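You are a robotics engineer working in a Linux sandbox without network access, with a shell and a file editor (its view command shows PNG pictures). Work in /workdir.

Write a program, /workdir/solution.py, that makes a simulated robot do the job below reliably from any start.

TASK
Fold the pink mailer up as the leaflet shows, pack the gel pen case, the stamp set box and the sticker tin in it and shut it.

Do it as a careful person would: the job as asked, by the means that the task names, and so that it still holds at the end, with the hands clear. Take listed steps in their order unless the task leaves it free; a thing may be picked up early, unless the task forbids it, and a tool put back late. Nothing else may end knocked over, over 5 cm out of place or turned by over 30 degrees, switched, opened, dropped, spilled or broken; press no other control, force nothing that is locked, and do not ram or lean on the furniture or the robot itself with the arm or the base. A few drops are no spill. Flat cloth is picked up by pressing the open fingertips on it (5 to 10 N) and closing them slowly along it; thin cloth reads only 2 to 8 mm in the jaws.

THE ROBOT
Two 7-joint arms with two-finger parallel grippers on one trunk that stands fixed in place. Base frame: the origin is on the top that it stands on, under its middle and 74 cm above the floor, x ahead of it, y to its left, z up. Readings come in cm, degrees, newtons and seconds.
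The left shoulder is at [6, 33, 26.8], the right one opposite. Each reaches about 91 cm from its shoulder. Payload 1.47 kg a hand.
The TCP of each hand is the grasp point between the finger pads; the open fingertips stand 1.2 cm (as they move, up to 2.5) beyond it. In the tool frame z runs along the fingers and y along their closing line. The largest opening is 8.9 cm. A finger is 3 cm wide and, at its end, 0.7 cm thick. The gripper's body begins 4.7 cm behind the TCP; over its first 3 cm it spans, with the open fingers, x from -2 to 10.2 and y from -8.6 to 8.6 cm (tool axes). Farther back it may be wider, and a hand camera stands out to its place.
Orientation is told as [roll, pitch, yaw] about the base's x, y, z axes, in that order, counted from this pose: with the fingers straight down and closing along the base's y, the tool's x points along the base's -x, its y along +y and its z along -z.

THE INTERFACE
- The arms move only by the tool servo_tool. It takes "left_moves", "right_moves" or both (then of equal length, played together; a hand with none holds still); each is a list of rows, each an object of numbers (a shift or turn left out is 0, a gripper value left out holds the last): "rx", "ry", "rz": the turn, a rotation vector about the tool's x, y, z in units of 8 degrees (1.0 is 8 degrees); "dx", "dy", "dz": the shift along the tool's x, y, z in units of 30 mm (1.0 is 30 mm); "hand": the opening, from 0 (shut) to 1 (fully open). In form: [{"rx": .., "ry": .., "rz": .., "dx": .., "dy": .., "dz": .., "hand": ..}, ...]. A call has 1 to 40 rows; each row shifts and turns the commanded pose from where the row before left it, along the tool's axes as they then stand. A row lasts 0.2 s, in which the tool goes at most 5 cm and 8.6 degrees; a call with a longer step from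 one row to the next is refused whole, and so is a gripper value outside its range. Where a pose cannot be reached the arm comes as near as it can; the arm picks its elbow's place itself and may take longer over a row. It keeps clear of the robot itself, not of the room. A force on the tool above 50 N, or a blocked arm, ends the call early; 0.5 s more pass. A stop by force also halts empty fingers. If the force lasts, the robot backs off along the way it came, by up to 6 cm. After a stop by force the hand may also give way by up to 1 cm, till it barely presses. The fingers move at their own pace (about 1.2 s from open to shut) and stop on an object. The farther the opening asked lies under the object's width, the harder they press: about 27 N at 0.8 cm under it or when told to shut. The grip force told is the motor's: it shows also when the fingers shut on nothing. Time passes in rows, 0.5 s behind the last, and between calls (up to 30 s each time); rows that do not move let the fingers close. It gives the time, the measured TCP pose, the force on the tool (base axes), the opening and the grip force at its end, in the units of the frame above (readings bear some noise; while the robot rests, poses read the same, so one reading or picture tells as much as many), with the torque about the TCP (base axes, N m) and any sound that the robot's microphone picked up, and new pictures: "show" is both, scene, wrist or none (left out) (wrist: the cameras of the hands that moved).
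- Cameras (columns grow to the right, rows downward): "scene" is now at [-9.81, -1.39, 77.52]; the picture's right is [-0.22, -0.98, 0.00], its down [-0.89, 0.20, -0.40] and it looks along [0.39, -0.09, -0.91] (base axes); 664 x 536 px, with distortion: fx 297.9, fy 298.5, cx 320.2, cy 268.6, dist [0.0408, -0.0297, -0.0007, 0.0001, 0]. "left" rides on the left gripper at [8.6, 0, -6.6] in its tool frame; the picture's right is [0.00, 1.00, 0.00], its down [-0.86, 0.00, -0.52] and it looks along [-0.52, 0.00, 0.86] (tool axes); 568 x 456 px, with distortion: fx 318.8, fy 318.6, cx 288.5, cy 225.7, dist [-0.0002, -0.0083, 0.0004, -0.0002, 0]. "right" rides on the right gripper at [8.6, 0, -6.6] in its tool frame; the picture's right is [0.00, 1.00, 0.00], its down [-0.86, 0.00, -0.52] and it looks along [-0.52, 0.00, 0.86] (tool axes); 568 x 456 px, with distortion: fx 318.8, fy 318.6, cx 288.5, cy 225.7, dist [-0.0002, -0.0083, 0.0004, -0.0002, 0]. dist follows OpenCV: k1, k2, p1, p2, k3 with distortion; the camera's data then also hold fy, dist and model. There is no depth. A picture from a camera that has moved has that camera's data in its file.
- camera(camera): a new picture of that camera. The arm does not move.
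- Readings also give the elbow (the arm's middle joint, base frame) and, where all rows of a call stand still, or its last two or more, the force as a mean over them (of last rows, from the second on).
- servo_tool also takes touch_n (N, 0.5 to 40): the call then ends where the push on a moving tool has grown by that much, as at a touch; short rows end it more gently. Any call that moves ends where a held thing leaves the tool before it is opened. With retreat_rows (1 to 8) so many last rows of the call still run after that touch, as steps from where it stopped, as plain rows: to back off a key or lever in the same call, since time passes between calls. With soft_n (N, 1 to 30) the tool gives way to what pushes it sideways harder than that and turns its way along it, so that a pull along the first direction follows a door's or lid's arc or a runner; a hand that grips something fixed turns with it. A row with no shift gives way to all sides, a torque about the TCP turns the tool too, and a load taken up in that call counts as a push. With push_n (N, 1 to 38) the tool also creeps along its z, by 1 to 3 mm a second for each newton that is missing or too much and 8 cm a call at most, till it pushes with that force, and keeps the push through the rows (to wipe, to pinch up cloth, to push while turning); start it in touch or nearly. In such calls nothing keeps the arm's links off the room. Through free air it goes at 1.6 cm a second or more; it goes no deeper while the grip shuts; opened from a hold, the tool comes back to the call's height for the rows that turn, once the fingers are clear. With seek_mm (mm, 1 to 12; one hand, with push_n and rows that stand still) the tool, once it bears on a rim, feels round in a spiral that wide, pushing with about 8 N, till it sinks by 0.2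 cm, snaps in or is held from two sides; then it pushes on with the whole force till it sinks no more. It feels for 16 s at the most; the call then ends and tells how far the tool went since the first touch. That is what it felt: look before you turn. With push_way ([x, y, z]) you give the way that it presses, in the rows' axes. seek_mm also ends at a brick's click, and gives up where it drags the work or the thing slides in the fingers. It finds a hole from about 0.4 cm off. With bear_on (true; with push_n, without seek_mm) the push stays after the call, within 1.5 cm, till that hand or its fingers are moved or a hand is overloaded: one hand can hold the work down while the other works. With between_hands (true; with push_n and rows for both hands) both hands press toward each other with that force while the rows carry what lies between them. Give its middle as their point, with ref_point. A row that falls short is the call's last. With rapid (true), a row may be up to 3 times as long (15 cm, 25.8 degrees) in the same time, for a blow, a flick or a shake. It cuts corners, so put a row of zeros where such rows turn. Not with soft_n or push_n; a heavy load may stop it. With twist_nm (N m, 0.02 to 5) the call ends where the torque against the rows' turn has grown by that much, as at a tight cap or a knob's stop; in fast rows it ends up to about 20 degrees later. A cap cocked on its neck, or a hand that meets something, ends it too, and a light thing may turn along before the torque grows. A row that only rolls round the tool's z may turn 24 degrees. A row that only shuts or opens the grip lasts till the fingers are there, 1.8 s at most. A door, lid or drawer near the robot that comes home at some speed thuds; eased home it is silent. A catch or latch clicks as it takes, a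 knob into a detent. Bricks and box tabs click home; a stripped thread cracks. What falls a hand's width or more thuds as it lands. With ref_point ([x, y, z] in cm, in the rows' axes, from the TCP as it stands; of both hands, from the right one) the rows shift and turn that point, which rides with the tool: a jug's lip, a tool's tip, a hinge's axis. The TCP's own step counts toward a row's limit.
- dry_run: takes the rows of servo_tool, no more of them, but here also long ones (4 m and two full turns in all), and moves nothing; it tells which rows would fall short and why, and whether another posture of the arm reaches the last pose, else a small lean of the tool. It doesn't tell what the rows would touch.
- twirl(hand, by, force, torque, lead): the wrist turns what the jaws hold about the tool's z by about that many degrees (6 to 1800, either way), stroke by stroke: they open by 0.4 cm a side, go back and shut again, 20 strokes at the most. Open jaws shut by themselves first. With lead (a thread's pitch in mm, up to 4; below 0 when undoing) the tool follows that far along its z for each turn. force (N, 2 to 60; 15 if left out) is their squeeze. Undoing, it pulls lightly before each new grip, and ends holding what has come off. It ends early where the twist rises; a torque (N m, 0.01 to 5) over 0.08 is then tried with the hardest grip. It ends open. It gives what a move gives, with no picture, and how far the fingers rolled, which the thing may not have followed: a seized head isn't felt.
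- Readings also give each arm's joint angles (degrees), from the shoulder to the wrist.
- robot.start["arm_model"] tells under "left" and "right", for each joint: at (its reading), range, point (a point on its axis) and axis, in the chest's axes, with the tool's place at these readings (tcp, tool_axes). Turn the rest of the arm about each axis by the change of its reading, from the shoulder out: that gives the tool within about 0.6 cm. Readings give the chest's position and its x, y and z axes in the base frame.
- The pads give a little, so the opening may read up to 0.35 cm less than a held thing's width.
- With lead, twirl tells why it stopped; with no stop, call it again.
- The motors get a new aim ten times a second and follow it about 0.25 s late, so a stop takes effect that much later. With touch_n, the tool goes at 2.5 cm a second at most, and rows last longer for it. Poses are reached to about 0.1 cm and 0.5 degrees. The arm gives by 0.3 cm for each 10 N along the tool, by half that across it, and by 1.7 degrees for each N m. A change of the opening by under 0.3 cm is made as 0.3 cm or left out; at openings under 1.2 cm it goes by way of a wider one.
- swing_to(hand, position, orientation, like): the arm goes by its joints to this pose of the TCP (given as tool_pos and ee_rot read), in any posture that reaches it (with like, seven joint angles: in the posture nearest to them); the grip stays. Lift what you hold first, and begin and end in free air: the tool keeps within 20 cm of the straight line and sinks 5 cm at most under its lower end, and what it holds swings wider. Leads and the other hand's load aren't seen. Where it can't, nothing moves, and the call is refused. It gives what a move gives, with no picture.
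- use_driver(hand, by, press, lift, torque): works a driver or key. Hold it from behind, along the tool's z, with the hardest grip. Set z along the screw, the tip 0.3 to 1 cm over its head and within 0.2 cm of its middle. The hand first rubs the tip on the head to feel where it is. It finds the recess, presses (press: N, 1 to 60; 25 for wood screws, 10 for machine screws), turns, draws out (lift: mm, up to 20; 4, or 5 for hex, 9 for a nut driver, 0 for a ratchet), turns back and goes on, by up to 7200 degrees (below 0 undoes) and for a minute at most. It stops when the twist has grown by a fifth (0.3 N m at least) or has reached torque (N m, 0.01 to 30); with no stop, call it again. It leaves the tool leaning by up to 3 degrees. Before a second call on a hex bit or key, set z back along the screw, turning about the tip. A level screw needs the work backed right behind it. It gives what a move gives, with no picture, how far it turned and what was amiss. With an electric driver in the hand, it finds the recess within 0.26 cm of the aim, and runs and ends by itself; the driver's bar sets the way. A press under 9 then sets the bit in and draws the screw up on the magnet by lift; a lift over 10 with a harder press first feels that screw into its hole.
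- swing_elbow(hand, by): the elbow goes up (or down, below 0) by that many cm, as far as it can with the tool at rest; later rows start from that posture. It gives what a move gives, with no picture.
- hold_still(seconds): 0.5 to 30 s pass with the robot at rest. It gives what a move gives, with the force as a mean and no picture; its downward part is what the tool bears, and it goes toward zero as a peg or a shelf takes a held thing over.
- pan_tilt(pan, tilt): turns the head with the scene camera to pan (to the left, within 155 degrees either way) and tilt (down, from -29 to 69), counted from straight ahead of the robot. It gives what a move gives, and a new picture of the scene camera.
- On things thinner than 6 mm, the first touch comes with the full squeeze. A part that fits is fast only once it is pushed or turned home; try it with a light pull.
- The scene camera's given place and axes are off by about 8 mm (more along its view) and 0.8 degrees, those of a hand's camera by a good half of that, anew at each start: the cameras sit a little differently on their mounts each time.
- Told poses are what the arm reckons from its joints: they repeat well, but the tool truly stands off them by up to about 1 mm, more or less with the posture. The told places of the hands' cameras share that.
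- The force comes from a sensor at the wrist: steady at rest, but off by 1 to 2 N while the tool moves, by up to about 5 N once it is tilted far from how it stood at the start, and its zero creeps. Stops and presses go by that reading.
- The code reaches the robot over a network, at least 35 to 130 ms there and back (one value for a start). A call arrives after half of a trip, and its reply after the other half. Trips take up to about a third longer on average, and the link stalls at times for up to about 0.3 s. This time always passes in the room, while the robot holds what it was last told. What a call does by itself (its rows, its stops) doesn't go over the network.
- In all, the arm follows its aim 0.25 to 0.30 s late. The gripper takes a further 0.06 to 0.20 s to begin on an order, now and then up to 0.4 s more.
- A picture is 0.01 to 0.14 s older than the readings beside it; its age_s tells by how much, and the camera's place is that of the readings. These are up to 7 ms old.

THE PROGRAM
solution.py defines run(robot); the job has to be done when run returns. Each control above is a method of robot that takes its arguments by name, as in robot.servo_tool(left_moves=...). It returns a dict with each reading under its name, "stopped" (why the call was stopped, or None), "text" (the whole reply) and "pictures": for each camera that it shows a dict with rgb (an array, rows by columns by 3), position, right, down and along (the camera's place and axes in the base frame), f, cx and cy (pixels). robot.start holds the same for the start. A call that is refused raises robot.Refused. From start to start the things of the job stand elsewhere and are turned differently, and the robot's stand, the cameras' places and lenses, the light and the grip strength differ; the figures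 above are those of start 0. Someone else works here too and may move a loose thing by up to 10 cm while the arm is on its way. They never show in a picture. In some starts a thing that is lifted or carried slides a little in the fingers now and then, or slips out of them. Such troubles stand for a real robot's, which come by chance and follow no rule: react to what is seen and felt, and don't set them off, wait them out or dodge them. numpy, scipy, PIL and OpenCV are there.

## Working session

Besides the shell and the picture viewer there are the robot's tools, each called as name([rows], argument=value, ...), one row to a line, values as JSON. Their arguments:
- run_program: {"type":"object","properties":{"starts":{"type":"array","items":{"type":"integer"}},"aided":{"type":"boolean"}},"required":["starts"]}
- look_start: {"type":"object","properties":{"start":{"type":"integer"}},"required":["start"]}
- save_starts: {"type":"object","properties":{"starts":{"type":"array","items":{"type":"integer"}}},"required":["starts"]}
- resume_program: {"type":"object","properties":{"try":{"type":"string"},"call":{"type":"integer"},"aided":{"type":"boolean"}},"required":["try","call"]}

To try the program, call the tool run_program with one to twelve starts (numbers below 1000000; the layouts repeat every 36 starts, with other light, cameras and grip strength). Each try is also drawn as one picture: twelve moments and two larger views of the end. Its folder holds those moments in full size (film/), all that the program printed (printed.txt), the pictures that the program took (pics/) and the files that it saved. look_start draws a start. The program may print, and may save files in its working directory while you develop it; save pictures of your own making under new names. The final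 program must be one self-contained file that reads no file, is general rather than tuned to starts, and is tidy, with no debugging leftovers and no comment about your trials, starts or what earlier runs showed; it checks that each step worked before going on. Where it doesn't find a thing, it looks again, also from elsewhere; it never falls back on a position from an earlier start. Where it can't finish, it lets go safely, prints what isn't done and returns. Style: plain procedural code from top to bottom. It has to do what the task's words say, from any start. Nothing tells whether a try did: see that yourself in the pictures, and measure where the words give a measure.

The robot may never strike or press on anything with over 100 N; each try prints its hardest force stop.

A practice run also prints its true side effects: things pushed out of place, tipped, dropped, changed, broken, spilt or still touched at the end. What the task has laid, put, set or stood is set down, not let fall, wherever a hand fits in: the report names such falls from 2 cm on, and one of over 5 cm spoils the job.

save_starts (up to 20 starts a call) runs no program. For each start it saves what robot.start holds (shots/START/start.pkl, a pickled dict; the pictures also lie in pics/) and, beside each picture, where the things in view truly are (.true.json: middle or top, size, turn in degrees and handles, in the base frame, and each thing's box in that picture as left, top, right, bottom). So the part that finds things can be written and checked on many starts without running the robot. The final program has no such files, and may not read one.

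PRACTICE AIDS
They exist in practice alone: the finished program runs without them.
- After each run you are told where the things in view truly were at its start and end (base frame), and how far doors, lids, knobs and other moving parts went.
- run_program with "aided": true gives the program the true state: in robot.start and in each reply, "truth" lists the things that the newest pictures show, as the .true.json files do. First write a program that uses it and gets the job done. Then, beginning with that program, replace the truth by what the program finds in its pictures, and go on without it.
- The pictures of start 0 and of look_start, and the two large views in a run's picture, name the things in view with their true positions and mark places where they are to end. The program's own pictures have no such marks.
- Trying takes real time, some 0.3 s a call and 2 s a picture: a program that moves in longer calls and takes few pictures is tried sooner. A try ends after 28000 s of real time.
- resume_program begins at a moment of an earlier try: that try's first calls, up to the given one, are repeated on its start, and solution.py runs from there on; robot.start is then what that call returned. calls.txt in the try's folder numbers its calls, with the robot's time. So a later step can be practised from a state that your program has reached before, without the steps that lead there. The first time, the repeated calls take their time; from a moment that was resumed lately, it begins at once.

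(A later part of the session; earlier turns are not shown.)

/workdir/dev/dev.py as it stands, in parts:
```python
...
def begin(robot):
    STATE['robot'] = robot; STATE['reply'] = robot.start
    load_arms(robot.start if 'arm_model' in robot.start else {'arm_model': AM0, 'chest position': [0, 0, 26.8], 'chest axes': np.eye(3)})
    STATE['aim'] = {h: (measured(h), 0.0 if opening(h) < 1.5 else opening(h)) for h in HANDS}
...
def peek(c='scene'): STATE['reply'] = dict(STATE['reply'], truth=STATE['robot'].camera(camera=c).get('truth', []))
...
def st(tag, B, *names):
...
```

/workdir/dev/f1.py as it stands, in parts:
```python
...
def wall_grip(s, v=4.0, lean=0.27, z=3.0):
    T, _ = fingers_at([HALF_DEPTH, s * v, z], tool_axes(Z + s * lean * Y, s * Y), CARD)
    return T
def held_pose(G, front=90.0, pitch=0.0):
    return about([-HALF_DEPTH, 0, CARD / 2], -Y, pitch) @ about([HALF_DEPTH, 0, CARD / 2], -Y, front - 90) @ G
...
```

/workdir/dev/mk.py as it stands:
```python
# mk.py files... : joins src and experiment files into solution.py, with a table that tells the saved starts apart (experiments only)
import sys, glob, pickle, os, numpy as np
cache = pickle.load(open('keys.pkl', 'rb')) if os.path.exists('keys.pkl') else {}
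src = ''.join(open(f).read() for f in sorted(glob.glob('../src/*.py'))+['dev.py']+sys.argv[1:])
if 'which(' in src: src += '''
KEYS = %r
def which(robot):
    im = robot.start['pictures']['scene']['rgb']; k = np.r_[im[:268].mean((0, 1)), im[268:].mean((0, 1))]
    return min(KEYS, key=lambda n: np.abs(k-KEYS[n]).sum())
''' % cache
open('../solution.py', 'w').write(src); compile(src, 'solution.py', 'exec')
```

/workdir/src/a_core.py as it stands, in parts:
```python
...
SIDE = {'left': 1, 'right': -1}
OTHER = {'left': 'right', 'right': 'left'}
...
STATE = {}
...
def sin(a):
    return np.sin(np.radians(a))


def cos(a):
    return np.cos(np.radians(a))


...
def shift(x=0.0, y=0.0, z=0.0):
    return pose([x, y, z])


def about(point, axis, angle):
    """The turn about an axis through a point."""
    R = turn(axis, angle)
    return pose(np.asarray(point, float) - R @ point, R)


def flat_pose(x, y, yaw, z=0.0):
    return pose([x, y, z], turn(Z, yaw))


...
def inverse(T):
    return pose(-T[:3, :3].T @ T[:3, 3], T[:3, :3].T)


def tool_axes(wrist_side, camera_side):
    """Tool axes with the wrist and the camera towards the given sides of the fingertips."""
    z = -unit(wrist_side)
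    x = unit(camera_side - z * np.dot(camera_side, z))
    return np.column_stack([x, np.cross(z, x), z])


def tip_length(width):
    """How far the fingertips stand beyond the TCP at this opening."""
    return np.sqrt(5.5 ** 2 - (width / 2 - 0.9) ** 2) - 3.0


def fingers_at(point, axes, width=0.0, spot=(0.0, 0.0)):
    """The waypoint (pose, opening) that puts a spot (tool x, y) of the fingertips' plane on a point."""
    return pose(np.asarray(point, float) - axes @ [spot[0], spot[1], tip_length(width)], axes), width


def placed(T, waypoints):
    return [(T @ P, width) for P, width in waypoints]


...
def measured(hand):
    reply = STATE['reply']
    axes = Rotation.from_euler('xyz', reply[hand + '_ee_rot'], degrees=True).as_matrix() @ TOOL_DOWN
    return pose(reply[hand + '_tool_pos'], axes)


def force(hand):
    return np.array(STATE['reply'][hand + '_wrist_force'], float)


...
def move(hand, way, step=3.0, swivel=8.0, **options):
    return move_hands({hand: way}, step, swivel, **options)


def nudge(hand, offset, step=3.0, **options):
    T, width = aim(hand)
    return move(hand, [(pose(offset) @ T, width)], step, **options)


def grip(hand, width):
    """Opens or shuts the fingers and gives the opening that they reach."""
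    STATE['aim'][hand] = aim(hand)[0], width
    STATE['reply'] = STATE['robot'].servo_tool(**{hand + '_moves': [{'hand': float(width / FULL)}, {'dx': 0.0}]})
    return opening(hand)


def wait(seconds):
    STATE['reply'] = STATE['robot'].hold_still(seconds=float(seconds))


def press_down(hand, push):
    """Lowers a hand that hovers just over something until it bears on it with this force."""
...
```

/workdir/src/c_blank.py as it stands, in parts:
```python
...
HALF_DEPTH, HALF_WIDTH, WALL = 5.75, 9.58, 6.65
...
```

```bash
cd /workdir; cat dev/e12.py; cut -c1-110 runs/019_start37/log.txt; cut -c1-110 runs/020_start37/log.txt
```

```text
def run(robot):
    begin(robot); h = 'right'; v = -4.5
    M, U, V = mframe()
    st = lambda tag: stat(h, M, U, V, tag, 'front wall')
    R = frame(-Z, -V); p, RL = pose('left')
    path(h, [(cmd(h)[0]+U*7+Z*3, R), (cmd(h)[0]+U*7+Z*8, R, 0)]); 
    path('left', [(p+Z*2, RL), (p+Z*2-U*8+V*2, RL)]); M, U, V = mframe()
    hold('left', M(-8, 7, 0.3), RL, 25, off=(1.4, 0)); look(); M, U, V = mframe()
    def P(a, r=5.3):
        t = np.radians(a); e = np.array([5.75+0.15*np.sin(t), 0.15-0.15*np.cos(t)])+r*np.array([np.cos(t), np.sin(t)])
        if a < 90: e = np.array([5.75+6.65*np.cos(t)+0.15, 6.65*np.sin(t)-1.0])
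        return tip(h, M(e[0]+0.65, v, e[1]), R), R, 0
    def sweep(a, b): path(h, [P(x) for x in np.linspace(a, b, int(abs(a-b)/12)+2)[1:]])
    path(h, [(P(10)[0]+U*2+Z*6, R), (P(10)[0]+U*2+Z, R), P(30), P(45)]); st('start')
    for top, wait in [(110, 0), (130, 0), (150, 0), (150, 0), (150, 10), (175, 0), (175, 3), (175, 20)]:
        sweep(45, top); st(f'top{top}')
        if wait: S['r'] = robot.hold_still(seconds=wait); st(' waited')
        sweep(top, 45); st(' free')
    S['r'] = robot.hold_still(seconds=30); st('30s')
hold left [-4.2  7.4 21.9] -0.6685714285714286
start t35 tip 12.40 -4.51 1.59 w 0.0 F -0.7 -0.1 0.7 T -0.03 -0.01 0.00 o -8 9 40 front wall=11.3 ([34.2, -19.
 at90 t36 tip 6.34 -4.48 5.26 w 0.0 F -0.0 0.2 -0.3 T -0.02 -0.00 0.00 o -8 10 41 front wall=27.6 ([34.2, -19.
top110 t38 tip 4.52 -4.53 5.00 w 0.0 F -0.2 0.2 -0.1 T -0.03 -0.03 0.00 o -8 10 41 front wall=27.6 ([34.2, -19
 -20 t38 tip 6.40 -4.50 5.26 w 0.0 F 0.0 0.4 0.1 T -0.06 -0.01 0.00 o -8 9 40 front wall=27.6 ([34.2, -19.1, 0
 free t40 tip 11.14 -4.49 3.57 w 0.0 F -0.1 0.3 -0.1 T -0.03 -0.02 0.00 o -8 10 41 front wall=27.6 ([34.2, -19
 at90 t41 tip 6.31 -4.52 5.25 w 0.0 F 0.1 0.3 -0.3 T -0.04 0.01 0.00 o -7 9 40 front wall=27.6 ([34.2, -19.1, 
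top130 t43 tip 2.86 -4.54 4.12 w 0.0 F -0.1 0.2 -0.1 T -0.03 -0.01 0.00 o -8 9 40 front wall=27.6 ([34.2, -19.
 -20 t44 tip 4.51 -4.58 4.98 w 0.0 F -0.2 0.5 -0.3 T -0.08 -0.04 0.00 o -7 9 40 front wall=27.6 ([34.2, -19.1,
 free t45 tip 11.06 -4.52 3.52 w 0.0 F -0.0 0.3 -0.2 T -0.04 -0.02 0.01 o -7 9 40 front wall=27.6 ([34.2, -19.
 at90 t47 tip 6.36 -4.50 5.30 w 0.0 F 0.1 0.2 -0.2 T -0.03 0.02 0.00 o -8 10 41 front wall=27.6 ([34.2, -19.1,
top150 t49 tip 1.69 -4.53 2.78 w 0.0 F -0.0 0.2 -0.1 T -0.02 -0.00 0.00 o -7 9 40 front wall=27.6 ([34.2, -19.
 -20 t50 tip 2.89 -4.56 4.13 w 0.0 F -0.2 0.2 -0.3 T -0.04 -0.04 0.00 o -7 9 40 front wall=27.6 ([34.2, -19.2,
 free t52 tip 11.05 -4.50 3.47 w 0.0 F -0.1 0.2 -0.2 T -0.05 -0.03 0.01 o -7 9 40 front wall=27.6 ([34.2, -19.
 at90 t53 tip 6.36 -4.52 5.27 w 0.0 F -0.0 0.2 -0.3 T -0.02 0.01 -0.01 o -7 8 40 front wall=27.6 ([34.2, -19.2
top150 t55 tip 1.64 -4.52 2.81 w 0.0 F -0.1 -0.0 -0.2 T -0.01 -0.01 0.00 o -7 9 40 front wall=27.6 ([34.2, -19
 -20 t56 tip 2.87 -4.51 4.15 w 0.0 F -0.2 0.3 -0.3 T -0.05 -0.03 0.00 o -7 9 40 front wall=27.6 ([34.2, -19.2,
 free t58 tip 11.11 -4.52 3.49 w 0.0 F -0.0 0.3 -0.3 T -0.04 -0.02 0.00 o -7 8 40 front wall=27.6 ([34.2, -19.
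 at90 t60 tip 6.32 -4.55 5.24 w 0.0 F -0.0 0.3 -0.2 T -0.03 -0.00 0.00 o -7 8 40 front wall=27.6 ([34.2, -19.2
top150 t61 tip 1.63 -4.56 2.79 w 0.0 F 0.0 -0.1 -0.4 T 0.02 0.01 0.00 o -7 8 40 front wall=27.6 ([34.2, -19.2,
 waited t72 tip 1.66 -4.55 2.81 w 0.0 F -0.0 0.1 -0.3 T -0.02 -0.00 0.01 o -6 8 39 front wall=27.6 ([34.2, -19
 -20 t73 tip 2.85 -4.57 4.20 w 0.0 F -0.3 0.4 -0.3 T -0.05 -0.04 0.00 o -6 8 39 front wall=27.6 ([34.2, -19.2,
 free t75 tip 11.05 -4.51 3.53 w 0.0 F -0.5 0.3 -0.1 T -0.05 -0.07 0.00 o -6 8 39 front wall=27.6 ([34.2, -19.
 at90 t76 tip 6.32 -4.48 5.27 w 0.0 F -0.1 0.2 -0.3 T -0.03 -0.01 0.00 o -6 7 39 front wall=27.6 ([34.2, -19.2
top175 t79 tip 0.89 -4.50 0.64 w 0.0 F -0.0 0.1 -0.1 T -0.02 -0.01 0.00 o -6 8 39 front wall=27.6 ([34.2, -19.
 -20 t80 tip 1.48 -4.51 2.43 w 0.0 F -0.1 0.3 -0.6 T -0.05 -0.02 -0.01 o -6 8 39 front wall=27.6 ([34.2, -19.3
 free t82 tip 11.08 -4.45 3.49 w 0.0 F -0.2 0.4 -0.2 T -0.08 -0.04 0.00 o -6 8 39 front wall=27.6 ([34.2, -19.
 at90 t84 tip 6.33 -4.51 5.31 w 0.0 F -0.0 0.3 -0.2 T -0.05 -0.01 0.00 o -6 8 39 front wall=27.6 ([34.2, -19.3
top175 t86 tip 0.82 -4.53 0.67 w 0.0 F -0.4 0.4 0.2 T -0.04 -0.05 0.00 o -6 7 39 front wall=27.6 ([34.2, -19.3
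 waited t106 tip 0.91 -4.50 0.67 w 0.0 F -0.3 0.3 -0.2 T -0.03 -0.05 0.00 o -5 7 38 front wall=27.6 ([34.2, -1
 -20 t107 tip 1.44 -4.55 2.40 w 0.0 F -0.1 0.2 -0.6 T -0.03 -0.01 -0.01 o -6 7 38 front wall=27.6 ([34.2, -19.
 free t110 tip 11.08 -4.52 3.53 w 0.0 F 0.1 0.2 -0.3 T -0.04 -0.01 -0.01 o -6 7 38 front wall=27.7 ([34.2, -19
30s t140 tip 11.03 -4.51 3.54 w 0.0 F -0.0 0.3 -0.4 T -0.04 -0.01 -0.01 o -5 6 38 front wall=27.7 ([34.2, -19.
hold left [-4.2  7.4 21.9] -0.6685714285714286
start t36 tip 11.17 -4.53 3.55 w 0.0 F 1.7 1.1 0.2 T -0.02 0.02 -0.01 o -8 9 40 front wall=51.6 ([34.2, -19.1,
top110 t38 tip 4.64 -4.53 5.05 w 0.0 F 3.4 0.5 0.5 T -0.02 -0.03 -0.01 o -8 10 41 front wall=112.8 ([34.1, -19
 free t39 tip 11.12 -4.48 3.53 w 0.0 F -0.2 0.3 -0.1 T -0.05 -0.04 0.01 o -8 10 41 front wall=55.2 ([34.2, -19
top130 t42 tip 3.03 -4.52 4.24 w 0.0 F 3.5 0.5 0.8 T -0.01 -0.08 -0.01 o -8 10 41 front wall=131.8 ([34.1, -19
 free t44 tip 11.10 -4.53 3.50 w 0.0 F -0.1 0.2 0.1 T -0.03 -0.01 -0.01 o -8 9 41 front wall=65.7 ([34.2, -19.
top150 t46 tip 2.49 -4.47 3.36 w 0.0 F 12.4 -3.7 5.8 T -0.07 -0.22 -0.02 o -7 9 40 front wall=139.7 ([34.1, -1
 free t49 tip 11.16 -4.53 3.56 w 0.0 F -0.0 0.1 0.0 T -0.03 -0.01 0.00 o -8 9 40 front wall=71.9 ([34.1, -19.2
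top150 t51 tip 2.47 -4.51 3.31 w 0.0 F 11.9 -3.6 5.7 T -0.10 -0.19 0.01 o -8 9 40 front wall=139.6 ([34.0, -19
 free t54 tip 11.14 -4.51 3.54 w 0.0 F -0.0 0.1 -0.2 T -0.03 -0.00 0.00 o -8 9 40 front wall=75.1 ([34.0, -19.
top150 t56 tip 2.38 -4.49 3.37 w 0.0 F 10.9 -3.6 6.4 T -0.09 -0.15 0.02 o -7 9 40 front wall=139.7 ([34.0, -19
 waited t66 tip 2.11 -4.54 3.14 w 0.0 F 7.7 -3.0 4.2 T -0.09 -0.14 -0.01 o -7 8 40 front wall=143.0 ([34.0, -1
 free t69 tip 11.12 -4.54 3.50 w 0.0 F -0.0 0.2 -0.1 T -0.04 -0.02 0.00 o -7 8 40 front wall=85.0 ([34.0, -19.
top175 t72 tip 2.16 -4.30 2.73 w 0.0 F 4.6 -7.6 42.7 T -0.13 0.24 0.05 o -7 8 39 front wall=145.3 ([34.0, -19.
 free t74 tip 11.11 -4.51 3.53 w 0.0 F -0.1 0.2 -0.3 T -0.03 -0.03 0.00 o -7 8 40 front wall=85.6 ([33.9, -19.
top175 t77 tip 2.07 -4.32 2.61 w 0.0 F 1.6 -7.9 42.3 T -0.14 0.23 0.02 o -7 8 39 front wall=146.1 ([33.9, -19.
 waited t81 tip 1.85 -4.27 2.01 w 0.0 F 3.9 -2.8 27.5 T -0.02 -0.02 -0.02 o -7 8 39 front wall=154.3 ([33.9, -
 free t84 tip 11.11 -4.53 3.49 w 0.0 F -0.1 0.2 -0.3 T -0.04 -0.03 0.00 o -7 7 38 front wall=89.7 ([33.9, -19.
top175 t86 tip 1.92 -4.27 2.31 w 0.0 F 3.2 -6.4 35.3 T 0.01 -0.03 0.04 o -7 7 39 front wall=150.1 ([33.9, -19.
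 waited t107 tip 1.59 -4.30 1.51 w 0.0 F 3.9 -0.1 17.2 T 0.02 -0.07 -0.02 o -7 7 39 front wall=162.0 ([33.9, -
 free t110 tip 11.13 -4.51 3.54 w 0.0 F -0.2 0.3 -0.4 T -0.02 -0.05 0.00 o -7 7 39 front wall=97.2 ([33.9, -19
30s t140 tip 11.13 -4.51 3.50 w 0.0 F -0.0 0.2 -0.3 T -0.03 -0.00 0.00 o -6 6 38 front wall=97.1 ([33.9, -19.6
```

```bash
cd /workdir/dev; cat > f2.py <<'E'
def run(robot):
    begin(robot); h = 'right'; B = flat_pose(40, -19, -10); G = wall_grip(-1)
    at = lambda a, dz=0: (B @ shift(z=-dz) @ held_pose(G, 90 - a + 5 * min(1, a / 45), a), 0.0)
    STATE['aim'][h] = at(0)
    wait(10); peek(); st('later', B)
    for top, hold, dz in [(138, 25, 0.1), (142, 0, 0.1), (142, 8, 0.1), (146, 8, 0.1)]:
        move(h, [at(a, np.interp(a, [60, 80], [0, dz])) for a in np.linspace(0, top, 15)[1:]]); peek(); st(f'top{top}', B)
        if hold: wait(hold); st('waited', B)
        move(h, [at(a) for a in np.linspace(top, 30, 12)[1:]]); peek(); st('30', B)
        move(h, [at(a) for a in np.linspace(30, 0, 5)[1:]]); peek(); st('down', B)
E
python3 mk.py f1.py f2.py
```

```text
(no output)
```

resume_program(try="runs/023_start37", call=34, aided=true)

```text
start 37: the program ran to its end; ended at 147 s after 29 calls; force stops 0; side effects: order box front is still touched; picture: runs/024_start37/film.png
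truly, at the start (base frame, cm): pink mailer middle [34.3, -18.9, 0.2], turned 84.0 degrees; gel pen case middle [21.3, 22.8, 1.4], turned 74.0 degrees; pink mailer inside top [33.9, -18.8, 0.3], turned 84.0 degrees; stamp set box middle [29.5, 20.4, 1.5], turned 74.0 degrees; sticker tin middle [37.6, 18.1, 1.4], turned 74.0 degrees; order board middle [29.5, 20.4, 0.3], turned 74.0 degrees; pink mailer right inner wall middle [36.6, 1.2, 0.2], turned to 0.0 degrees (shut 90.0, open 0.0); pink mailer right outer wall middle [35.8, -6.0, 0.2], turned to -0.0 degrees (shut 90.0, open 0.0); pink mailer right front ear middle [44.5, -8.2, 0.2], turned to -0.0 degrees (shut 90.0, open 0.0); pink mailer right wall top middle [36.2, -2.4, 0.2], turned to 0.0 degrees (shut 90.0, open 0.0); pink mailer front wall middle [43.3, -19.9, 0.2], turned to 0.0 degrees (shut 90.0, open 0.0); pink mailer right back ear middle [26.7, -6.2, 0.2], turned to 0.0 degrees (shut 90.0, open 0.0); pink mailer back wall middle [25.2, -17.9, 0.2], turned to -0.0 degrees (shut 90.0, open 0.0); pink mailer right lid wing middle [17.6, -6.0, 0.2], turned to 0.0 degrees (shut 90.0, open 0.0); pink mailer left front ear middle [41.9, -31.6, 0.2], turned to -0.0 degrees (shut 90.0, open 0.0); pink mailer left outer wall middle [32.8, -31.8, 0.2], turned to -0.0 degrees (shut 90.0, open 0.0)
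truly, at the end (base frame, cm): pink mailer middle [39.9, -19.2, 0.2], turned 80.0 degrees; gel pen case middle [21.3, 22.8, 1.4], turned 74.0 degrees; pink mailer inside top [39.5, -19.2, 0.4], turned 80.0 degrees; stamp set box middle [29.5, 20.4, 1.5], turned 74.0 degrees; sticker tin middle [37.6, 18.1, 1.4], turned 74.0 degrees; pink mailer front wall middle [45.6, -20.2, 3.7], turned to 88.8 degrees (shut 90.0, open 0.0); pink mailer left front ear middle [43.5, -31.9, 3.5], turned to -0.3 degrees (shut 90.0, open 0.0); pink mailer left outer wall middle [37.7, -32.0, 0.3], turned to 0.7 degrees (shut 90.0, open 0.0); pink mailer back wall middle [32.5, -17.9, 3.0], turned to 58.9 degrees (shut 90.0, open 0.0); pink mailer left wall top middle [37.0, -35.6, 0.3], turned to -0.0 degrees (shut 90.0, open 0.0); pink mailer left back ear middle [30.5, -29.6, 2.9], turned to 0.1 degrees (shut 90.0, open 0.0); pink mailer right front ear middle [47.7, -8.6, 3.5], turned to -1.2 degrees (shut 90.0, open 0.0); pink mailer left inner wall middle [36.4, -39.2, 0.4], turned to -0.0 degrees (shut 90.0, open 0.0); pink mailer right outer wall middle [42.1, -6.5, 0.3], turned to 0.7 degrees (shut 90.0, open 0.0); pink mailer lid middle [27.7, -17.1, 10.5], turned to -1.3 degrees (shut 90.0, open 0.0); pink mailer left lid wing middle [25.8, -27.9, 10.5], turned to 0.1 degrees (shut 90.0, open 0.0)
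truly, parts that move: pink mailer right inner wall turns from 90 (shut) to 0 (open) degrees: 0 at the start, 0 to 0 on the way, -0 at the end; pink mailer right outer wall turns from 90 (shut) to 0 (open) degrees: -0 at the start, -0.1 to 1.6 on the way, 0.7 at the end; pink mailer right front ear turns from 90 (shut) to 0 (open) degrees: -0 at the start, -1.3 to -0 on the way, -1.2 at the end; pink mailer right wall top turns from 90 (shut) to 0 (open) degrees: 0 at the start, 0 to 0 on the way, -0 at the end; pink mailer front wall turns from 90 (shut) to 0 (open) degrees: 0 at the start, -41.2 to 89.8 on the way, 88.8 at the end; pink mailer right back ear turns from 90 (shut) to 0 (open) degrees: 0 at the start, 0 to 0.4 on the way, 0 at the end; pink mailer back wall turns from 90 (shut) to 0 (open) degrees: -0 at the start, -0 to 136.3 on the way, 58.9 at the end; pink mailer right lid wing turns from 90 (shut) to 0 (open) degrees: 0 at the start, 0 to 0.4 on the way, 0.4 at the end
```

```bash
cd /workdir; d=$(ls -d runs/* | tail -1); echo $d; cat $d/log.txt | sed 's/L([^)]*) //'; tail -1 $d/calls.txt
```

```text
runs/024_start37
later t73 R(5.7 -4.1 3.02 w0.3 F 1 0 1) front=89 back=66 box(-0.0 -0.3 0.2 y0 t0)
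top138 t76 R(-14.6 -4.1 10.67 w0.3 F 2 -0 2) front=53 back=50 box(-18.7 -0.4 4.0 y0 t42)
waited t102 R(-14.6 -4.1 10.61 w0.3 F 1 0 1) front=53 back=50 box(-18.7 -0.4 4.0 y0 t42)
30 t104 R(4.0 -4.1 8.73 w0.3 F 1 1 1) front=63 back=60 box(-0.9 -0.4 3.1 y0 t30)
down t106 R(5.7 -4.0 3.01 w0.3 F 1 0 1) front=90 back=60 box(-0.1 -0.2 0.2 y0 t0)
top142 t110 R(-15.1 -4.0 10.02 w0.3 F 2 0 2) front=57 back=46 box(-19.4 -0.3 3.7 y1 t38)
30 t112 R(4.0 -4.1 8.69 w0.3 F 1 1 1) front=63 back=60 box(-0.9 -0.4 3.1 y0 t30)
down t114 R(5.7 -4.0 3.00 w0.3 F 1 0 1) front=89 back=60 box(-0.0 -0.3 0.2 y0 t0)
top142 t117 R(-14.2 -4.2 10.76 w0.3 F 13 -2 12) front=54 ro=2 back=51 lo=2 box(-18.2 -0.4 4.1 y0 t43)
waited t126 R(-15.1 -4.0 10.01 w0.3 F 1 1 0) front=57 back=46 box(-19.4 -0.3 3.7 y0 t38)
30 t129 R(4.0 -4.1 8.69 w0.3 F 1 1 1) front=63 back=60 box(-0.9 -0.3 3.1 y0 t30)
down t130 R(5.7 -4.1 3.03 w0.3 F 1 1 1) front=89 back=60 box(-0.0 -0.3 0.2 y0 t1)
top146 t134 R(-15.6 -4.0 9.26 w0.3 F 1 0 0) front=62 back=43 box(-20.2 -0.3 3.4 y0 t33)
waited t142 R(-15.5 -4.0 9.30 w0.3 F 1 -0 1) front=61 back=43 box(-20.2 -0.3 3.4 y0 t34)
30 t145 R(4.0 -4.1 8.71 w0.3 F 1 0 1) front=63 back=59 box(-0.8 -0.3 3.1 y0 t30)
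down t147 R(5.7 -4.0 3.07 w0.3 F 0 0 1) front=89 back=59 box(-0.1 -0.2 0.2 y0 t1)
63 146.8 s camera
```

View /workdir/runs/023_start37/film.png

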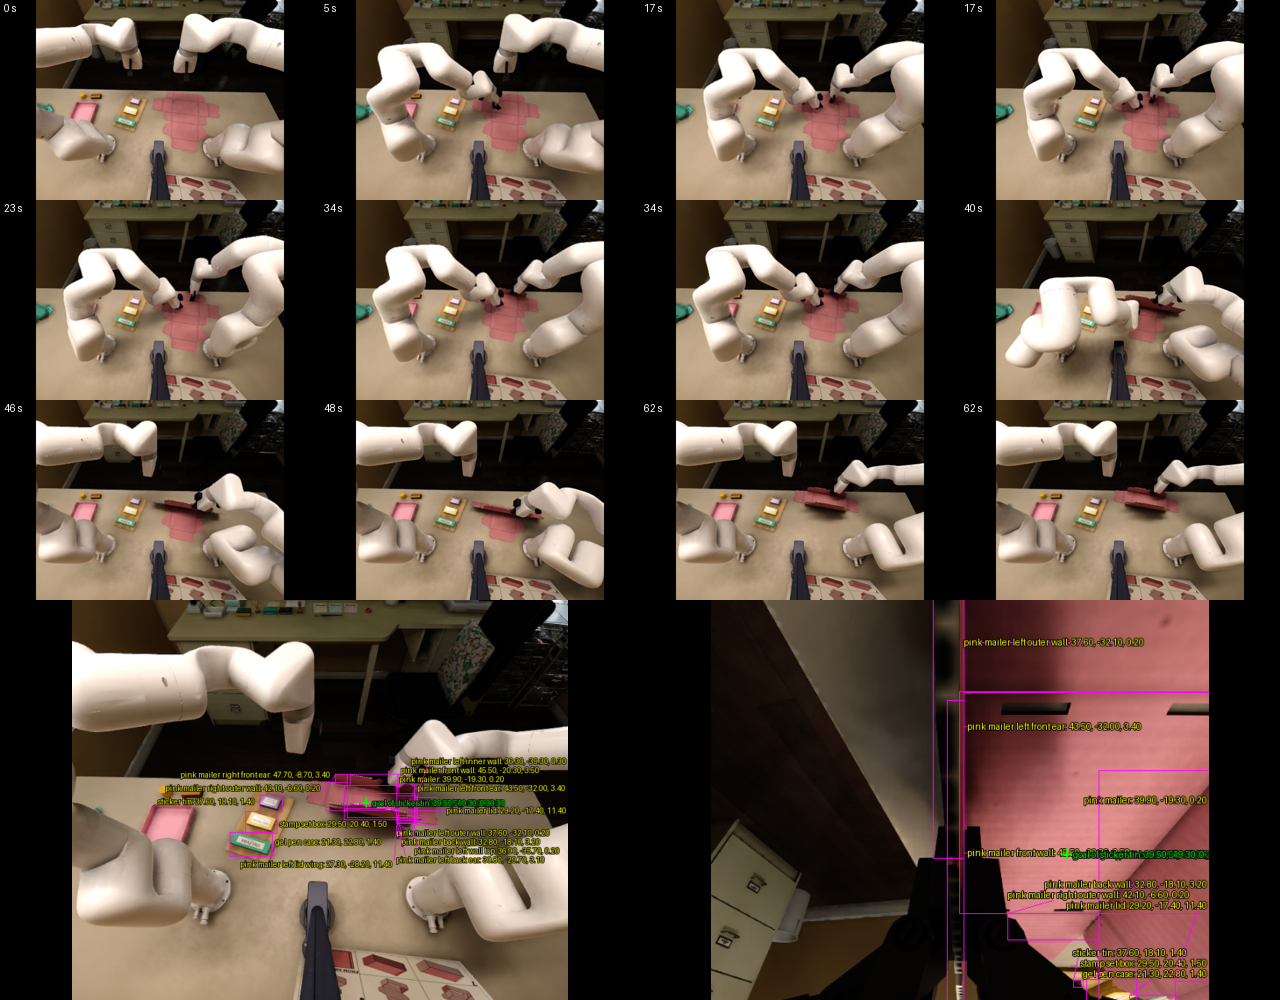

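```bash
cd /workdir/dev; sed -n 28,35p ../runs/023_start37/calls.txt; cat > f2.py <<'E'
def run(robot):
    begin(robot); h = 'right'; B = flat_pose(40, -19, -10); G = wall_grip(-1)
    at = lambda a, dz=0: (B @ shift(z=-dz) @ held_pose(G, 90 - a + 5 * min(1, a / 45), a), 0.0)
    STATE['aim'][h] = at(138, 0.1)
    for a in (141, 144, 147):
        move(h, [at(a, 0.1)]); st(f'top{a}', B)
        if force(h)[2] > 18: break
    wait(8); peek(); st('waited', B)
    move(h, [at(a) for a in np.linspace(a, 30, 12)[1:]]); peek(); st('30', B)
    move(h, [at(a) for a in np.linspace(30, 0, 5)[1:]]); peek(); st('down', B)
E
python3 mk.py f1.py f2.py
```

```text
28 44.6 s servo_tool
29 45.6 s servo_tool
30 46.6 s servo_tool
31 48.1 s servo_tool
32 48.1 s camera
33 58.7 s hold_still
34 62.1 s servo_tool
35 62.1 s camera
```

resume_program(try="runs/023_start37", call=31, aided=true)

```text
start 37: the program ran to its end; ended at 63 s after 8 calls; force stops 0; side effects: order box front is still touched; picture: runs/025_start37/film.png
truly, at the start (base frame, cm): pink mailer middle [34.3, -18.9, 0.2], turned 84.0 degrees; gel pen case middle [21.3, 22.8, 1.4], turned 74.0 degrees; pink mailer inside top [33.9, -18.8, 0.3], turned 84.0 degrees; stamp set box middle [29.5, 20.4, 1.5], turned 74.0 degrees; sticker tin middle [37.6, 18.1, 1.4], turned 74.0 degrees; order board middle [29.5, 20.4, 0.3], turned 74.0 degrees; pink mailer right inner wall middle [36.6, 1.2, 0.2], turned to 0.0 degrees (shut 90.0, open 0.0); pink mailer right outer wall middle [35.8, -6.0, 0.2], turned to -0.0 degrees (shut 90.0, open 0.0); pink mailer right front ear middle [44.5, -8.2, 0.2], turned to -0.0 degrees (shut 90.0, open 0.0); pink mailer right wall top middle [36.2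, -2.4, 0.2], turned to 0.0 degrees (shut 90.0, open 0.0); pink mailer front wall middle [43.3, -19.9, 0.2], turned to 0.0 degrees (shut 90.0, open 0.0); pink mailer right back ear middle [26.7, -6.2, 0.2], turned to 0.0 degrees (shut 90.0, open 0.0); pink mailer back wall middle [25.2, -17.9, 0.2], turned to -0.0 degrees (shut 90.0, open 0.0); pink mailer right lid wing middle [17.6, -6.0, 0.2], turned to 0.0 degrees (shut 90.0, open 0.0); pink mailer left front ear middle [41.9, -31.6, 0.2], turned to -0.0 degrees (shut 90.0, open 0.0); pink mailer left outer wall middle [32.8, -31.8, 0.2], turned to -0.0 degrees (shut 90.0, open 0.0)
truly, at the end (base frame, cm): pink mailer middle [39.8, -19.3, 0.2], turned 80.0 degrees; gel pen case middle [21.3, 22.8, 1.4], turned 74.0 degrees; pink mailer inside top [39.4, -19.3, 0.3], turned 80.0 degrees; stamp set box middle [29.5, 20.4, 1.5], turned 74.0 degrees; sticker tin middle [37.6, 18.1, 1.4], turned 74.0 degrees; pink mailer front wall middle [45.5, -20.3, 3.6], turned to 89.2 degrees (shut 90.0, open 0.0); pink mailer left front ear middle [43.5, -31.9, 3.4], turned to 0.0 degrees (shut 90.0, open 0.0); pink mailer left outer wall middle [37.6, -32.1, 0.2], turned to 0.3 degrees (shut 90.0, open 0.0); pink mailer back wall middle [32.8, -18.1, 3.2], turned to 67.0 degrees (shut 90.0, open 0.0); pink mailer left wall top middle [37.0, -35.7, 0.2], turned to 0.0 degrees (shut 90.0, open 0.0); pink mailer left back ear middle [30.9, -29.8, 3.1], turned to 0.0 degrees (shut 90.0, open 0.0); pink mailer right front ear middle [47.6, -8.7, 3.4], turned to -1.0 degrees (shut 90.0, open 0.0); pink mailer left inner wall middle [36.4, -39.3, 0.2], turned to -0.0 degrees (shut 90.0, open 0.0); pink mailer lid middle [29.4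, -17.5, 11.4], turned to 0.1 degrees (shut 90.0, open 0.0); pink mailer left lid wing middle [27.5, -28.3, 11.4], turned to 0.1 degrees (shut 90.0, open 0.0); pink mailer right outer wall middle [42.0, -6.6, 0.2], turned to 0.1 degrees (shut 90.0, open 0.0)
truly, parts that move: pink mailer right inner wall turns from 90 (shut) to 0 (open) degrees: 0 at the start, 0 to 0 on the way, -0 at the end; pink mailer right outer wall turns from 90 (shut) to 0 (open) degrees: -0 at the start, -0.1 to 1.1 on the way, 0.1 at the end; pink mailer right front ear turns from 90 (shut) to 0 (open) degrees: -0 at the start, -1.3 to -0 on the way, -1 at the end; pink mailer right wall top turns from 90 (shut) to 0 (open) degrees: 0 at the start, 0 to 0 on the way, 0 at the end; pink mailer front wall turns from 90 (shut) to 0 (open) degrees: 0 at the start, -47.5 to 89.8 on the way, 89.2 at the end; pink mailer right back ear turns from 90 (shut) to 0 (open) degrees: 0 at the start, 0 to 0.4 on the way, 0.4 at the end; pink mailer back wall turns from 90 (shut) to 0 (open) degrees: -0 at the start, -0 to 139.1 on the way, 67 at the end; pink mailer right lid wing turns from 90 (shut) to 0 (open) degrees: 0 at the start, 0 to 0.4 on the way, 0.4 at the end
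```

```bash
cd /workdir; d=$(ls -d runs/* | tail -1); echo $d; cat $d/log.txt | sed 's/L([^)]*) //'; tail -1 $d/calls.txt
```

```text
runs/025_start37
top141 t49 R(-14.9 -4.1 10.60 w0.3 F -1 -3 12) front=-44 ro=-3 back=138 box(-10.2 -0.5 4.1 y0 t139)
top144 t50 R(-15.2 -4.1 10.40 w0.3 F -4 -4 20) front=-46 ro=-3 lid=3 back=139 box(-10.4 -0.4 4.1 y0 t142)
waited t58 R(-15.3 -4.1 10.35 w0.3 F -4 -3 19) front=-48 ro=-3 lid=4 back=139 box(-10.4 -0.4 4.1 y0 t143)
30 t61 R(4.0 -4.1 8.83 w0.3 F 2 0 3) front=63 back=67 box(-0.8 -0.3 3.1 y0 t31)
down t62 R(5.7 -4.1 3.01 w0.3 F 1 0 1) front=89 back=67 box(-0.1 -0.3 0.2 y0 t0)
39 62.6 s camera
```

```bash
cd /workdir/dev; cat > f2.py <<'E'
def run(robot):
    begin(robot); h = 'right'; B = flat_pose(40, -19, -10); G = wall_grip(-1)
    at = lambda a, dz=0: (B @ shift(z=-dz) @ held_pose(G, 90 - a + 5 * min(1, a / 45), a), 0.0)
    STATE['aim'][h] = at(138, 0.1); a = 141
    move(h, [at(a, 0.1)]); st(f'top{a}', B)
    axes = tool_axes(Z + 0.4 * Y + 0.5 * X, Y)
    c = np.array([-5.75 + 3.5 * cos(139), 6, 0.15 + 3.5 * sin(139) + 0.2])
    move('left', placed(B, [fingers_at(c + [3, 3, 8], axes), fingers_at(c + 1.2 * Z, axes)])); st('over', B)
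    press_down('left', 16); st('pressed', B)
    wait(10); peek(); st('waited', B)
    move('left', placed(B, [fingers_at(c + [3, 3, 8], axes), fingers_at([-5, 24, 24], tool_axes(Z, Y))]))
    move(h, [at(a) for a in np.linspace(a, 0, 15)[1:]]); peek(); st('down', B)
E
python3 mk.py f1.py f2.py
```

```text
(no output)
```

resume_program(try="runs/023_start37", call=31, aided=true)

```text
start 37: the program ran to its end; ended at 74 s after 13 calls; force stops 0; side effects: order box front is still touched; picture: runs/026_start37/film.png
truly, at the start (base frame, cm): pink mailer middle [34.3, -18.9, 0.2], turned 84.0 degrees; gel pen case middle [21.3, 22.8, 1.4], turned 74.0 degrees; pink mailer inside top [33.9, -18.8, 0.3], turned 84.0 degrees; stamp set box middle [29.5, 20.4, 1.5], turned 74.0 degrees; sticker tin middle [37.6, 18.1, 1.4], turned 74.0 degrees; order board middle [29.5, 20.4, 0.3], turned 74.0 degrees; pink mailer right inner wall middle [36.6, 1.2, 0.2], turned to 0.0 degrees (shut 90.0, open 0.0); pink mailer right outer wall middle [35.8, -6.0, 0.2], turned to -0.0 degrees (shut 90.0, open 0.0); pink mailer right front ear middle [44.5, -8.2, 0.2], turned to -0.0 degrees (shut 90.0, open 0.0); pink mailer right wall top middle [36.2, -2.4, 0.2], turned to 0.0 degrees (shut 90.0, open 0.0); pink mailer front wall middle [43.3, -19.9, 0.2], turned to 0.0 degrees (shut 90.0, open 0.0); pink mailer right back ear middle [26.7, -6.2, 0.2], turned to 0.0 degrees (shut 90.0, open 0.0); pink mailer back wall middle [25.2, -17.9, 0.2], turned to -0.0 degrees (shut 90.0, open 0.0); pink mailer right lid wing middle [17.6, -6.0, 0.2], turned to 0.0 degrees (shut 90.0, open 0.0); pink mailer left front ear middle [41.9, -31.6, 0.2], turned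 to -0.0 degrees (shut 90.0, open 0.0); pink mailer left outer wall middle [32.8, -31.8, 0.2], turned to -0.0 degrees (shut 90.0, open 0.0)
truly, at the end (base frame, cm): pink mailer middle [39.8, -19.3, 0.2], turned 80.0 degrees; gel pen case middle [21.3, 22.8, 1.4], turned 74.0 degrees; pink mailer inside top [39.4, -19.2, 0.3], turned 80.0 degrees; stamp set box middle [29.5, 20.4, 1.5], turned 74.0 degrees; sticker tin middle [37.6, 18.1, 1.4], turned 74.0 degrees; pink mailer front wall middle [45.5, -20.3, 3.5], turned to 89.5 degrees (shut 90.0, open 0.0); pink mailer left front ear middle [43.5, -31.9, 3.4], turned to -0.0 degrees (shut 90.0, open 0.0); pink mailer left outer wall middle [37.6, -32.1, 0.2], turned to 0.2 degrees (shut 90.0, open 0.0); pink mailer back wall middle [32.9, -18.1, 3.2], turned to 66.8 degrees (shut 90.0, open 0.0); pink mailer left wall top middle [36.9, -35.7, 0.2], turned to 0.0 degrees (shut 90.0, open 0.0); pink mailer left back ear middle [30.9, -29.7, 3.1], turned to 0.0 degrees (shut 90.0, open 0.0); pink mailer right front ear middle [47.6, -8.7, 3.4], turned to -1.1 degrees (shut 90.0, open 0.0); pink mailer left inner wall middle [36.3, -39.2, 0.2], turned to 0.0 degrees (shut 90.0, open 0.0); pink mailer lid middle [29.4, -17.5, 11.5], turned to 0.1 degrees (shut 90.0, open 0.0); pink mailer left lid wing middle [27.5, -28.2, 11.5], turned to 0.1 degrees (shut 90.0, open 0.0); pink mailer right outer wall middle [42.1, -6.5, 0.2], turned to 0.2 degrees (shut 90.0, open 0.0)
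truly, parts that move: pink mailer right inner wall turns from 90 (shut) to 0 (open) degrees: 0 at the start, 0 to 0 on the way, 0 at the end; pink mailer right outer wall turns from 90 (shut) to 0 (open) degrees: -0 at the start, -2.8 to 0.2 on the way, 0.2 at the end; pink mailer right front ear turns from 90 (shut) to 0 (open) degrees: -0 at the start, -1.3 to -0 on the way, -1.1 at the end; pink mailer right wall top turns from 90 (shut) to 0 (open) degrees: 0 at the start, 0 to 0 on the way, 0 at the end; pink mailer front wall turns from 90 (shut) to 0 (open) degrees: 0 at the start, -43.6 to 89.6 on the way, 89.5 at the end; pink mailer right back ear turns from 90 (shut) to 0 (open) degrees: 0 at the start, -0.6 to 0.1 on the way, 0.1 at the end; pink mailer back wall turns from 90 (shut) to 0 (open) degrees: -0 at the start, -0 to 137.9 on the way, 66.8 at the end; pink mailer right lid wing turns from 90 (shut) to 0 (open) degrees: 0 at the start, 0 to 0.4 on the way, 0.4 at the end
```

```bash
cd /workdir; d=$(ls -d runs/* | tail -1); echo $d; cat $d/log.txt; tail -1 $d/calls.txt
```

```text
runs/026_start37
top141 t49 L(-5.0 24.0 23.96 w0.0 F 0 0 0) R(-14.9 -4.1 10.60 w0.3 F -1 -3 12) front=-44 ro=-3 back=138 lo=-2 box(-10.2 -0.5 4.1 y0 t139)
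over t52 L(-8.4 6.0 3.87 w0.0 F -0 0 0) R(-14.8 -4.1 10.60 w0.3 F -0 -3 12) front=-44 lo=-2 back=138 ro=-3 box(-10.2 -0.4 4.1 y0 t139)
pressed t57 L(-7.9 5.9 2.92 w0.0 F 3 0 15) R(-14.7 -4.1 10.68 w0.3 F 1 -2 12) front=-42 lo=-3 back=138 ro=-3 box(-10.1 -0.4 4.0 y0 t138)
waited t67 L(-7.9 5.8 2.90 w0.0 F 4 0 14) R(-14.7 -4.1 10.68 w0.3 F 2 -3 11) front=-42 lo=-3 back=138 ro=-3 box(-10.2 -0.4 4.0 y0 t138)
down t74 L(-5.0 23.9 24.00 w0.0 F -0 -0 0) R(5.7 -4.0 2.93 w0.3 F 1 -1 1) front=90 back=67 box(-0.1 -0.3 0.2 y0 t0)
44 73.7 s camera
```

```bash
cd /workdir/dev; cat > f2.py <<'E'
def peg(end,th,R,r,z):
    d=np.array([-end*sin(th),cos(th),0]); n=np.array([-end*cos(th),-sin(th),0])
    c=np.array([end*5.75,9.25,z])+r*d-0.15*n
    sp=max([(x,y) for x in(-1.35,1.35) for y in (-.6,.6)],key=lambda q:(R@[q[0],q[1],0])@n)
    wp=fingers_at(c,R,0,sp); low=min((R@[x,y,0])[2] for x in(-1.35,1.35) for y in (-.6,.6))
    T=wp[0].copy(); T[2,3]=z-low-R[2,2]*tip_length(0); return T,0
def run(robot):
    begin(robot); h = 'left'; B = flat_pose(40, -19, -10); G = wall_grip(-1)
    R = tool_axes(Z+0.45*Y-0.1*X, Y)
    P = lambda a, z=2.5: (B @ peg(1, a, R, 4.0, z)[0], 0)
    move(h, [P(-25, 12), P(-25)]); st('ready', B)
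    last = -25
    for top, hold in [(120, 8), (135, 8), (150, 0), (150, 8), (170, 0), (170, 8), (182, 8)]:
        move(h, [P(a) for a in np.linspace(last, top, 8)[1:]]); peek(); st(f'top{top}', B, 'left front', 'left back')
        if hold: wait(hold)
        last = 55; move(h, [P(a) for a in np.linspace(top, last, 6)[1:]]); peek(); st(f' free', B, 'left front')
E
python3 mk.py f1.py f2.py
```

```text
(no output)
```

resume_program(try="runs/025_start37", call=39, aided=true)

```text
start 37: the program ran to its end; ended at 136 s after 34 calls; force stops 0; side effects: order box front is still touched; picture: runs/027_start37/film.png
truly, at the start (base frame, cm): pink mailer middle [34.3, -18.9, 0.2], turned 84.0 degrees; gel pen case middle [21.3, 22.8, 1.4], turned 74.0 degrees; pink mailer inside top [33.9, -18.8, 0.3], turned 84.0 degrees; stamp set box middle [29.5, 20.4, 1.5], turned 74.0 degrees; sticker tin middle [37.6, 18.1, 1.4], turned 74.0 degrees; order board middle [29.5, 20.4, 0.3], turned 74.0 degrees; pink mailer right inner wall middle [36.6, 1.2, 0.2], turned to 0.0 degrees (shut 90.0, open 0.0); pink mailer right outer wall middle [35.8, -6.0, 0.2], turned to -0.0 degrees (shut 90.0, open 0.0); pink mailer right front ear middle [44.5, -8.2, 0.2], turned to -0.0 degrees (shut 90.0, open 0.0); pink mailer right wall top middle [36.2, -2.4, 0.2], turned to 0.0 degrees (shut 90.0, open 0.0); pink mailer front wall middle [43.3, -19.9, 0.2], turned to 0.0 degrees (shut 90.0, open 0.0); pink mailer right back ear middle [26.7, -6.2, 0.2], turned to 0.0 degrees (shut 90.0, open 0.0); pink mailer back wall middle [25.2, -17.9, 0.2], turned to -0.0 degrees (shut 90.0, open 0.0); pink mailer right lid wing middle [17.6, -6.0, 0.2],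 turned to 0.0 degrees (shut 90.0, open 0.0); pink mailer left front ear middle [41.9, -31.6, 0.2], turned to -0.0 degrees (shut 90.0, open 0.0); pink mailer left outer wall middle [32.8, -31.8, 0.2], turned to -0.0 degrees (shut 90.0, open 0.0)
truly, at the end (base frame, cm): pink mailer middle [39.8, -19.3, 0.2], turned 80.0 degrees; gel pen case middle [21.3, 22.8, 1.4], turned 74.0 degrees; pink mailer inside top [39.4, -19.2, 0.3], turned 80.0 degrees; stamp set box middle [29.5, 20.4, 1.5], turned 74.0 degrees; sticker tin middle [37.6, 18.1, 1.4], turned 74.0 degrees; pink mailer front wall middle [45.5, -20.3, 3.6], turned to 89.2 degrees (shut 90.0, open 0.0); pink mailer right front ear middle [44.6, -11.4, 3.5], turned to 103.5 degrees (shut 90.0, open 0.0); pink mailer right outer wall middle [42.1, -6.6, 0.2], turned to 0.1 degrees (shut 90.0, open 0.0); pink mailer right wall top middle [42.7, -2.9, 0.2], turned to -0.0 degrees (shut 90.0, open 0.0); pink mailer left front ear middle [43.5, -31.9, 3.5], turned to 0.0 degrees (shut 90.0, open 0.0); pink mailer right inner wall middle [43.4, 0.6, 0.2], turned to -0.0 degrees (shut 90.0, open 0.0); pink mailer right back ear middle [35.1, -6.5, 3.2], turned to 0.0 degrees (shut 90.0, open 0.0); pink mailer left outer wall middle [37.6, -32.1, 0.2], turned to 0.1 degrees (shut 90.0, open 0.0); pink mailer back wall middle [33.0, -18.1, 3.3], turned to 69.3 degrees (shut 90.0, open 0.0); pink mailer left wall top middle [36.9, -35.7, 0.2], turned to -0.0 degrees (shut 90.0, open 0.0); pink mailer left back ear middle [31.0, -29.7, 3.2], turned to 0.0 degrees (shut 90.0, open 0.0)
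truly, parts that move: pink mailer right inner wall turns from 90 (shut) to 0 (open) degrees: 0 at the start, 0 to 0 on the way, -0 at the end; pink mailer right outer wall turns from 90 (shut) to 0 (open) degrees: -0 at the start, -2.6 to 0.1 on the way, 0.1 at the end; pink mailer right front ear turns from 90 (shut) to 0 (open) degrees: -0 at the start, -1.3 to 172 on the way, 103.5 at the end; pink mailer right wall top turns from 90 (shut) to 0 (open) degrees: 0 at the start, 0 to 0 on the way, -0 at the end; pink mailer front wall turns from 90 (shut) to 0 (open) degrees: 0 at the start, -47.5 to 89.3 on the way, 89.2 at the end; pink mailer right back ear turns from 90 (shut) to 0 (open) degrees: 0 at the start, 0 to 0 on the way, 0 at the end; pink mailer back wall turns from 90 (shut) to 0 (open) degrees: -0 at the start, -0 to 139.1 on the way, 69.3 at the end; pink mailer right lid wing turns from 90 (shut) to 0 (open) degrees: 0 at the start, 0 to 0.4 on the way, 0.4 at the end
```

```bash
cd /workdir; d=$(ls -d runs/* | tail -1); echo $d; cat $d/log.txt | sed 's/R([^)]*) //'; tail -1 $d/calls.txt
```

```text
runs/027_start37
ready t66 L(8.1 11.6 2.98 w0.0 F 0 0 0) front=89 back=67 box(-0.1 -0.3 0.2 y0 t1)
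top120 t68 L(1.6 8.7 3.13 w0.0 F -1 1 -0) lfe=116 lbe=0 box(-0.0 -0.4 0.2 y0 t1)
 free t79 L(3.1 12.9 3.03 w0.0 F 0 0 0) lfe=68 box(-0.1 -0.3 0.2 y0 t0)
top135 t81 L(2.2 7.7 3.08 w0.0 F -0 1 0) lfe=132 lbe=0 box(-0.0 -0.3 0.2 y0 t1)
 free t92 L(3.2 12.9 3.10 w0.0 F -0 -0 0) lfe=78 box(-0.1 -0.3 0.2 y0 t0)
top150 t94 L(3.0 7.1 3.00 w0.0 F -1 -0 0) lfe=147 lbe=0 box(-0.0 -0.3 0.2 y0 t1)
 free t95 L(3.1 12.9 3.00 w0.0 F -0 -0 0) lfe=81 box(-0.1 -0.3 0.2 y0 t0)
top150 t97 L(3.0 7.1 3.01 w0.0 F -1 0 0) lfe=147 lbe=0 box(-0.0 -0.3 0.2 y0 t1)
 free t108 L(3.2 12.9 3.05 w0.0 F 0 -0 0) lfe=88 box(-0.1 -0.3 0.2 y0 t0)
top170 t110 L(4.3 6.6 3.01 w0.0 F -3 1 1) lfe=172 lbe=0 box(0.1 -0.4 0.2 y-1 t0)
 free t111 L(3.1 12.9 3.04 w0.0 F 0 -0 0) lfe=92 box(-0.1 -0.3 0.2 y0 t0)
top170 t113 L(4.2 6.6 2.99 w0.0 F -2 -0 0) lfe=172 lbe=0 box(0.1 -0.4 0.2 y0 t1)
 free t124 L(3.1 12.8 3.05 w0.0 F 0 -0 0) lfe=103 box(-0.1 -0.3 0.2 y0 t0)
top182 t126 L(4.7 4.2 2.81 w0.0 F -8 6 1) lfe=172 lbe=0 box(0.7 -0.5 0.2 y-3 t1)
 free t136 L(3.2 12.9 3.10 w0.0 F 0 -0 0) lfe=104 box(-0.1 -0.3 0.2 y0 t0)
73 136.2 s camera
```

```bash
cd /workdir/dev; cat > f3.py <<'E'
def peg(s, u, v, z, out, ahead):
    return fingers_at([u, s * v, z], tool_axes(Z + s * out * Y + ahead * X, s * Y))
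def ears(B, h):
    s = SIDE[h]; P = lambda *rows: placed(B, [peg(s, *r) for r in rows])
    move(h, P((8.2, 14, 12, .45, -.1), (8.2, 14, 3, .45, -.1), (5, 13.8, 3, .45, -.1), (2.4, 12.3, 3, .45, -.1), (1.4, 9.8, 3, .45, -.1), (1.9, 7.8, 3, .45, -.1), (3.5, 6.6, 3, .45, -.1)))
    wait(3); peek(); st('front ear', B)
    move(h, P((2.0, 7.2, 3, .45, -.1), (1.0, 10, 3.5, .45, -.1), (0, 16, 5, .5, -.1), (-2, 20.5, 5, .55, -.1), (-9.5, 20.5, 5, .55, -.1), (-9.5, 14.6, 2.6, .55, -.1)))
    peek(); st('behind', B)
    move(h, P((-5.5, 14.3, 2.6, .55, 0), (-2.2, 12.9, 2.6, .5, .2), (-1.0, 10.4, 2.6, .45, .35))); peek(); st('90', B)
    move(h, P((-1.5, 7.8, 2.6, .45, .4), (-2.8, 6.3, 2.6, .45, .4), (-4.0, 5.8, 2.6, .45, .4))); wait(3); peek(); st('back ear', B)
    move(h, P((-2.2, 6.3, 2.6, .45, .4), (-1, 7.3, 4, .45, .4), (0, 9, 9, .45, .3), (0, 18, 11, .5, 0))); peek(); st('out', B)
    move(h, P((-14, 19, 13, .55, -.1), (-14, 13.6, 13, .55, -.1), (-5.8, 13.6, 13.5, .55, -.1))); peek(); st('upright', B)
    move(h, P((-9, 13.6, 13.5, .55, -.1), (-9, 19, 13.5, .55, -.1))); peek(); st('free', B)
def roller(s, v, z, lean, width, u=0.5):
    axes = tool_axes(Z * cos(lean) + s * Y * sin(lean), X)
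    return fingers_at([u, s * v, z], axes, width, (0, -s * np.sign(axes[1, 1]) * width / 2))
def side(B, h, G):
    s = SIDE[h]; o = OTHER[h]; P = lambda *rows: placed(B, [roller(s, *r) for r in rows])
    move(h, P((26, 10, 30, 1.3)))
    move(o, [(B @ about([0, -s * HALF_WIDTH, 0], s * X, 7) @ G, 0.0)], 1.0, 3); peek(); st('rocked', B)
    move(h, P((25, 3, 45, 1.3), (21.8, 2.3, 45, 1.3)), 1.5); st('under', B)
    move(o, [(B @ G, 0.0)], 1.0, 3); peek(); st('level', B)
    move(h, P(*[(9.7 + 12.3 * cos(a), 12.3 * sin(a), 45, np.interp(a, [10, 85], [1.3, 5.5])) for a in (25, 40, 55, 70, 85)]), 2.0); peek(); st('up', B)
    move(h, P((8.6, 11.7, 45, 5.5), (7.0, 10.6, 43, 5.5), (5.85, 9.4, 40, 5.5)), 1.0); peek(); st('b60', B)
    move(h, P((5.1, 7.6, 30, 5.5), (4.85, 4.9, 22, 5.5)), 1.0); peek(); st('b120', B)
    move(h, P((4.5, 2.9, 10, 5.5), (5.0, 2.2, 0, 4.8)), 0.7); peek(); st('b140', B)
    move(h, P(*[(9.78 - w, 2.2, 0, w) for w in np.arange(4.4, 1.2, -0.4)])); peek(); st('b170', B)
    move(h, P((8.7, 2.2, 0, 1.1))); grip(h, 0); wait(1); peek(); st('squeezed', B)
    grip(h, 3); nudge(h, 9 * Z); peek(); st('free', B)
def run(robot):
    begin(robot); B = flat_pose(39.9, -19.3, -10); G = inverse(B) @ measured('right')
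    ears(B, 'left'); side(B, 'left', G)
E
python3 mk.py f1.py f3.py
```

```text
(no output)
```

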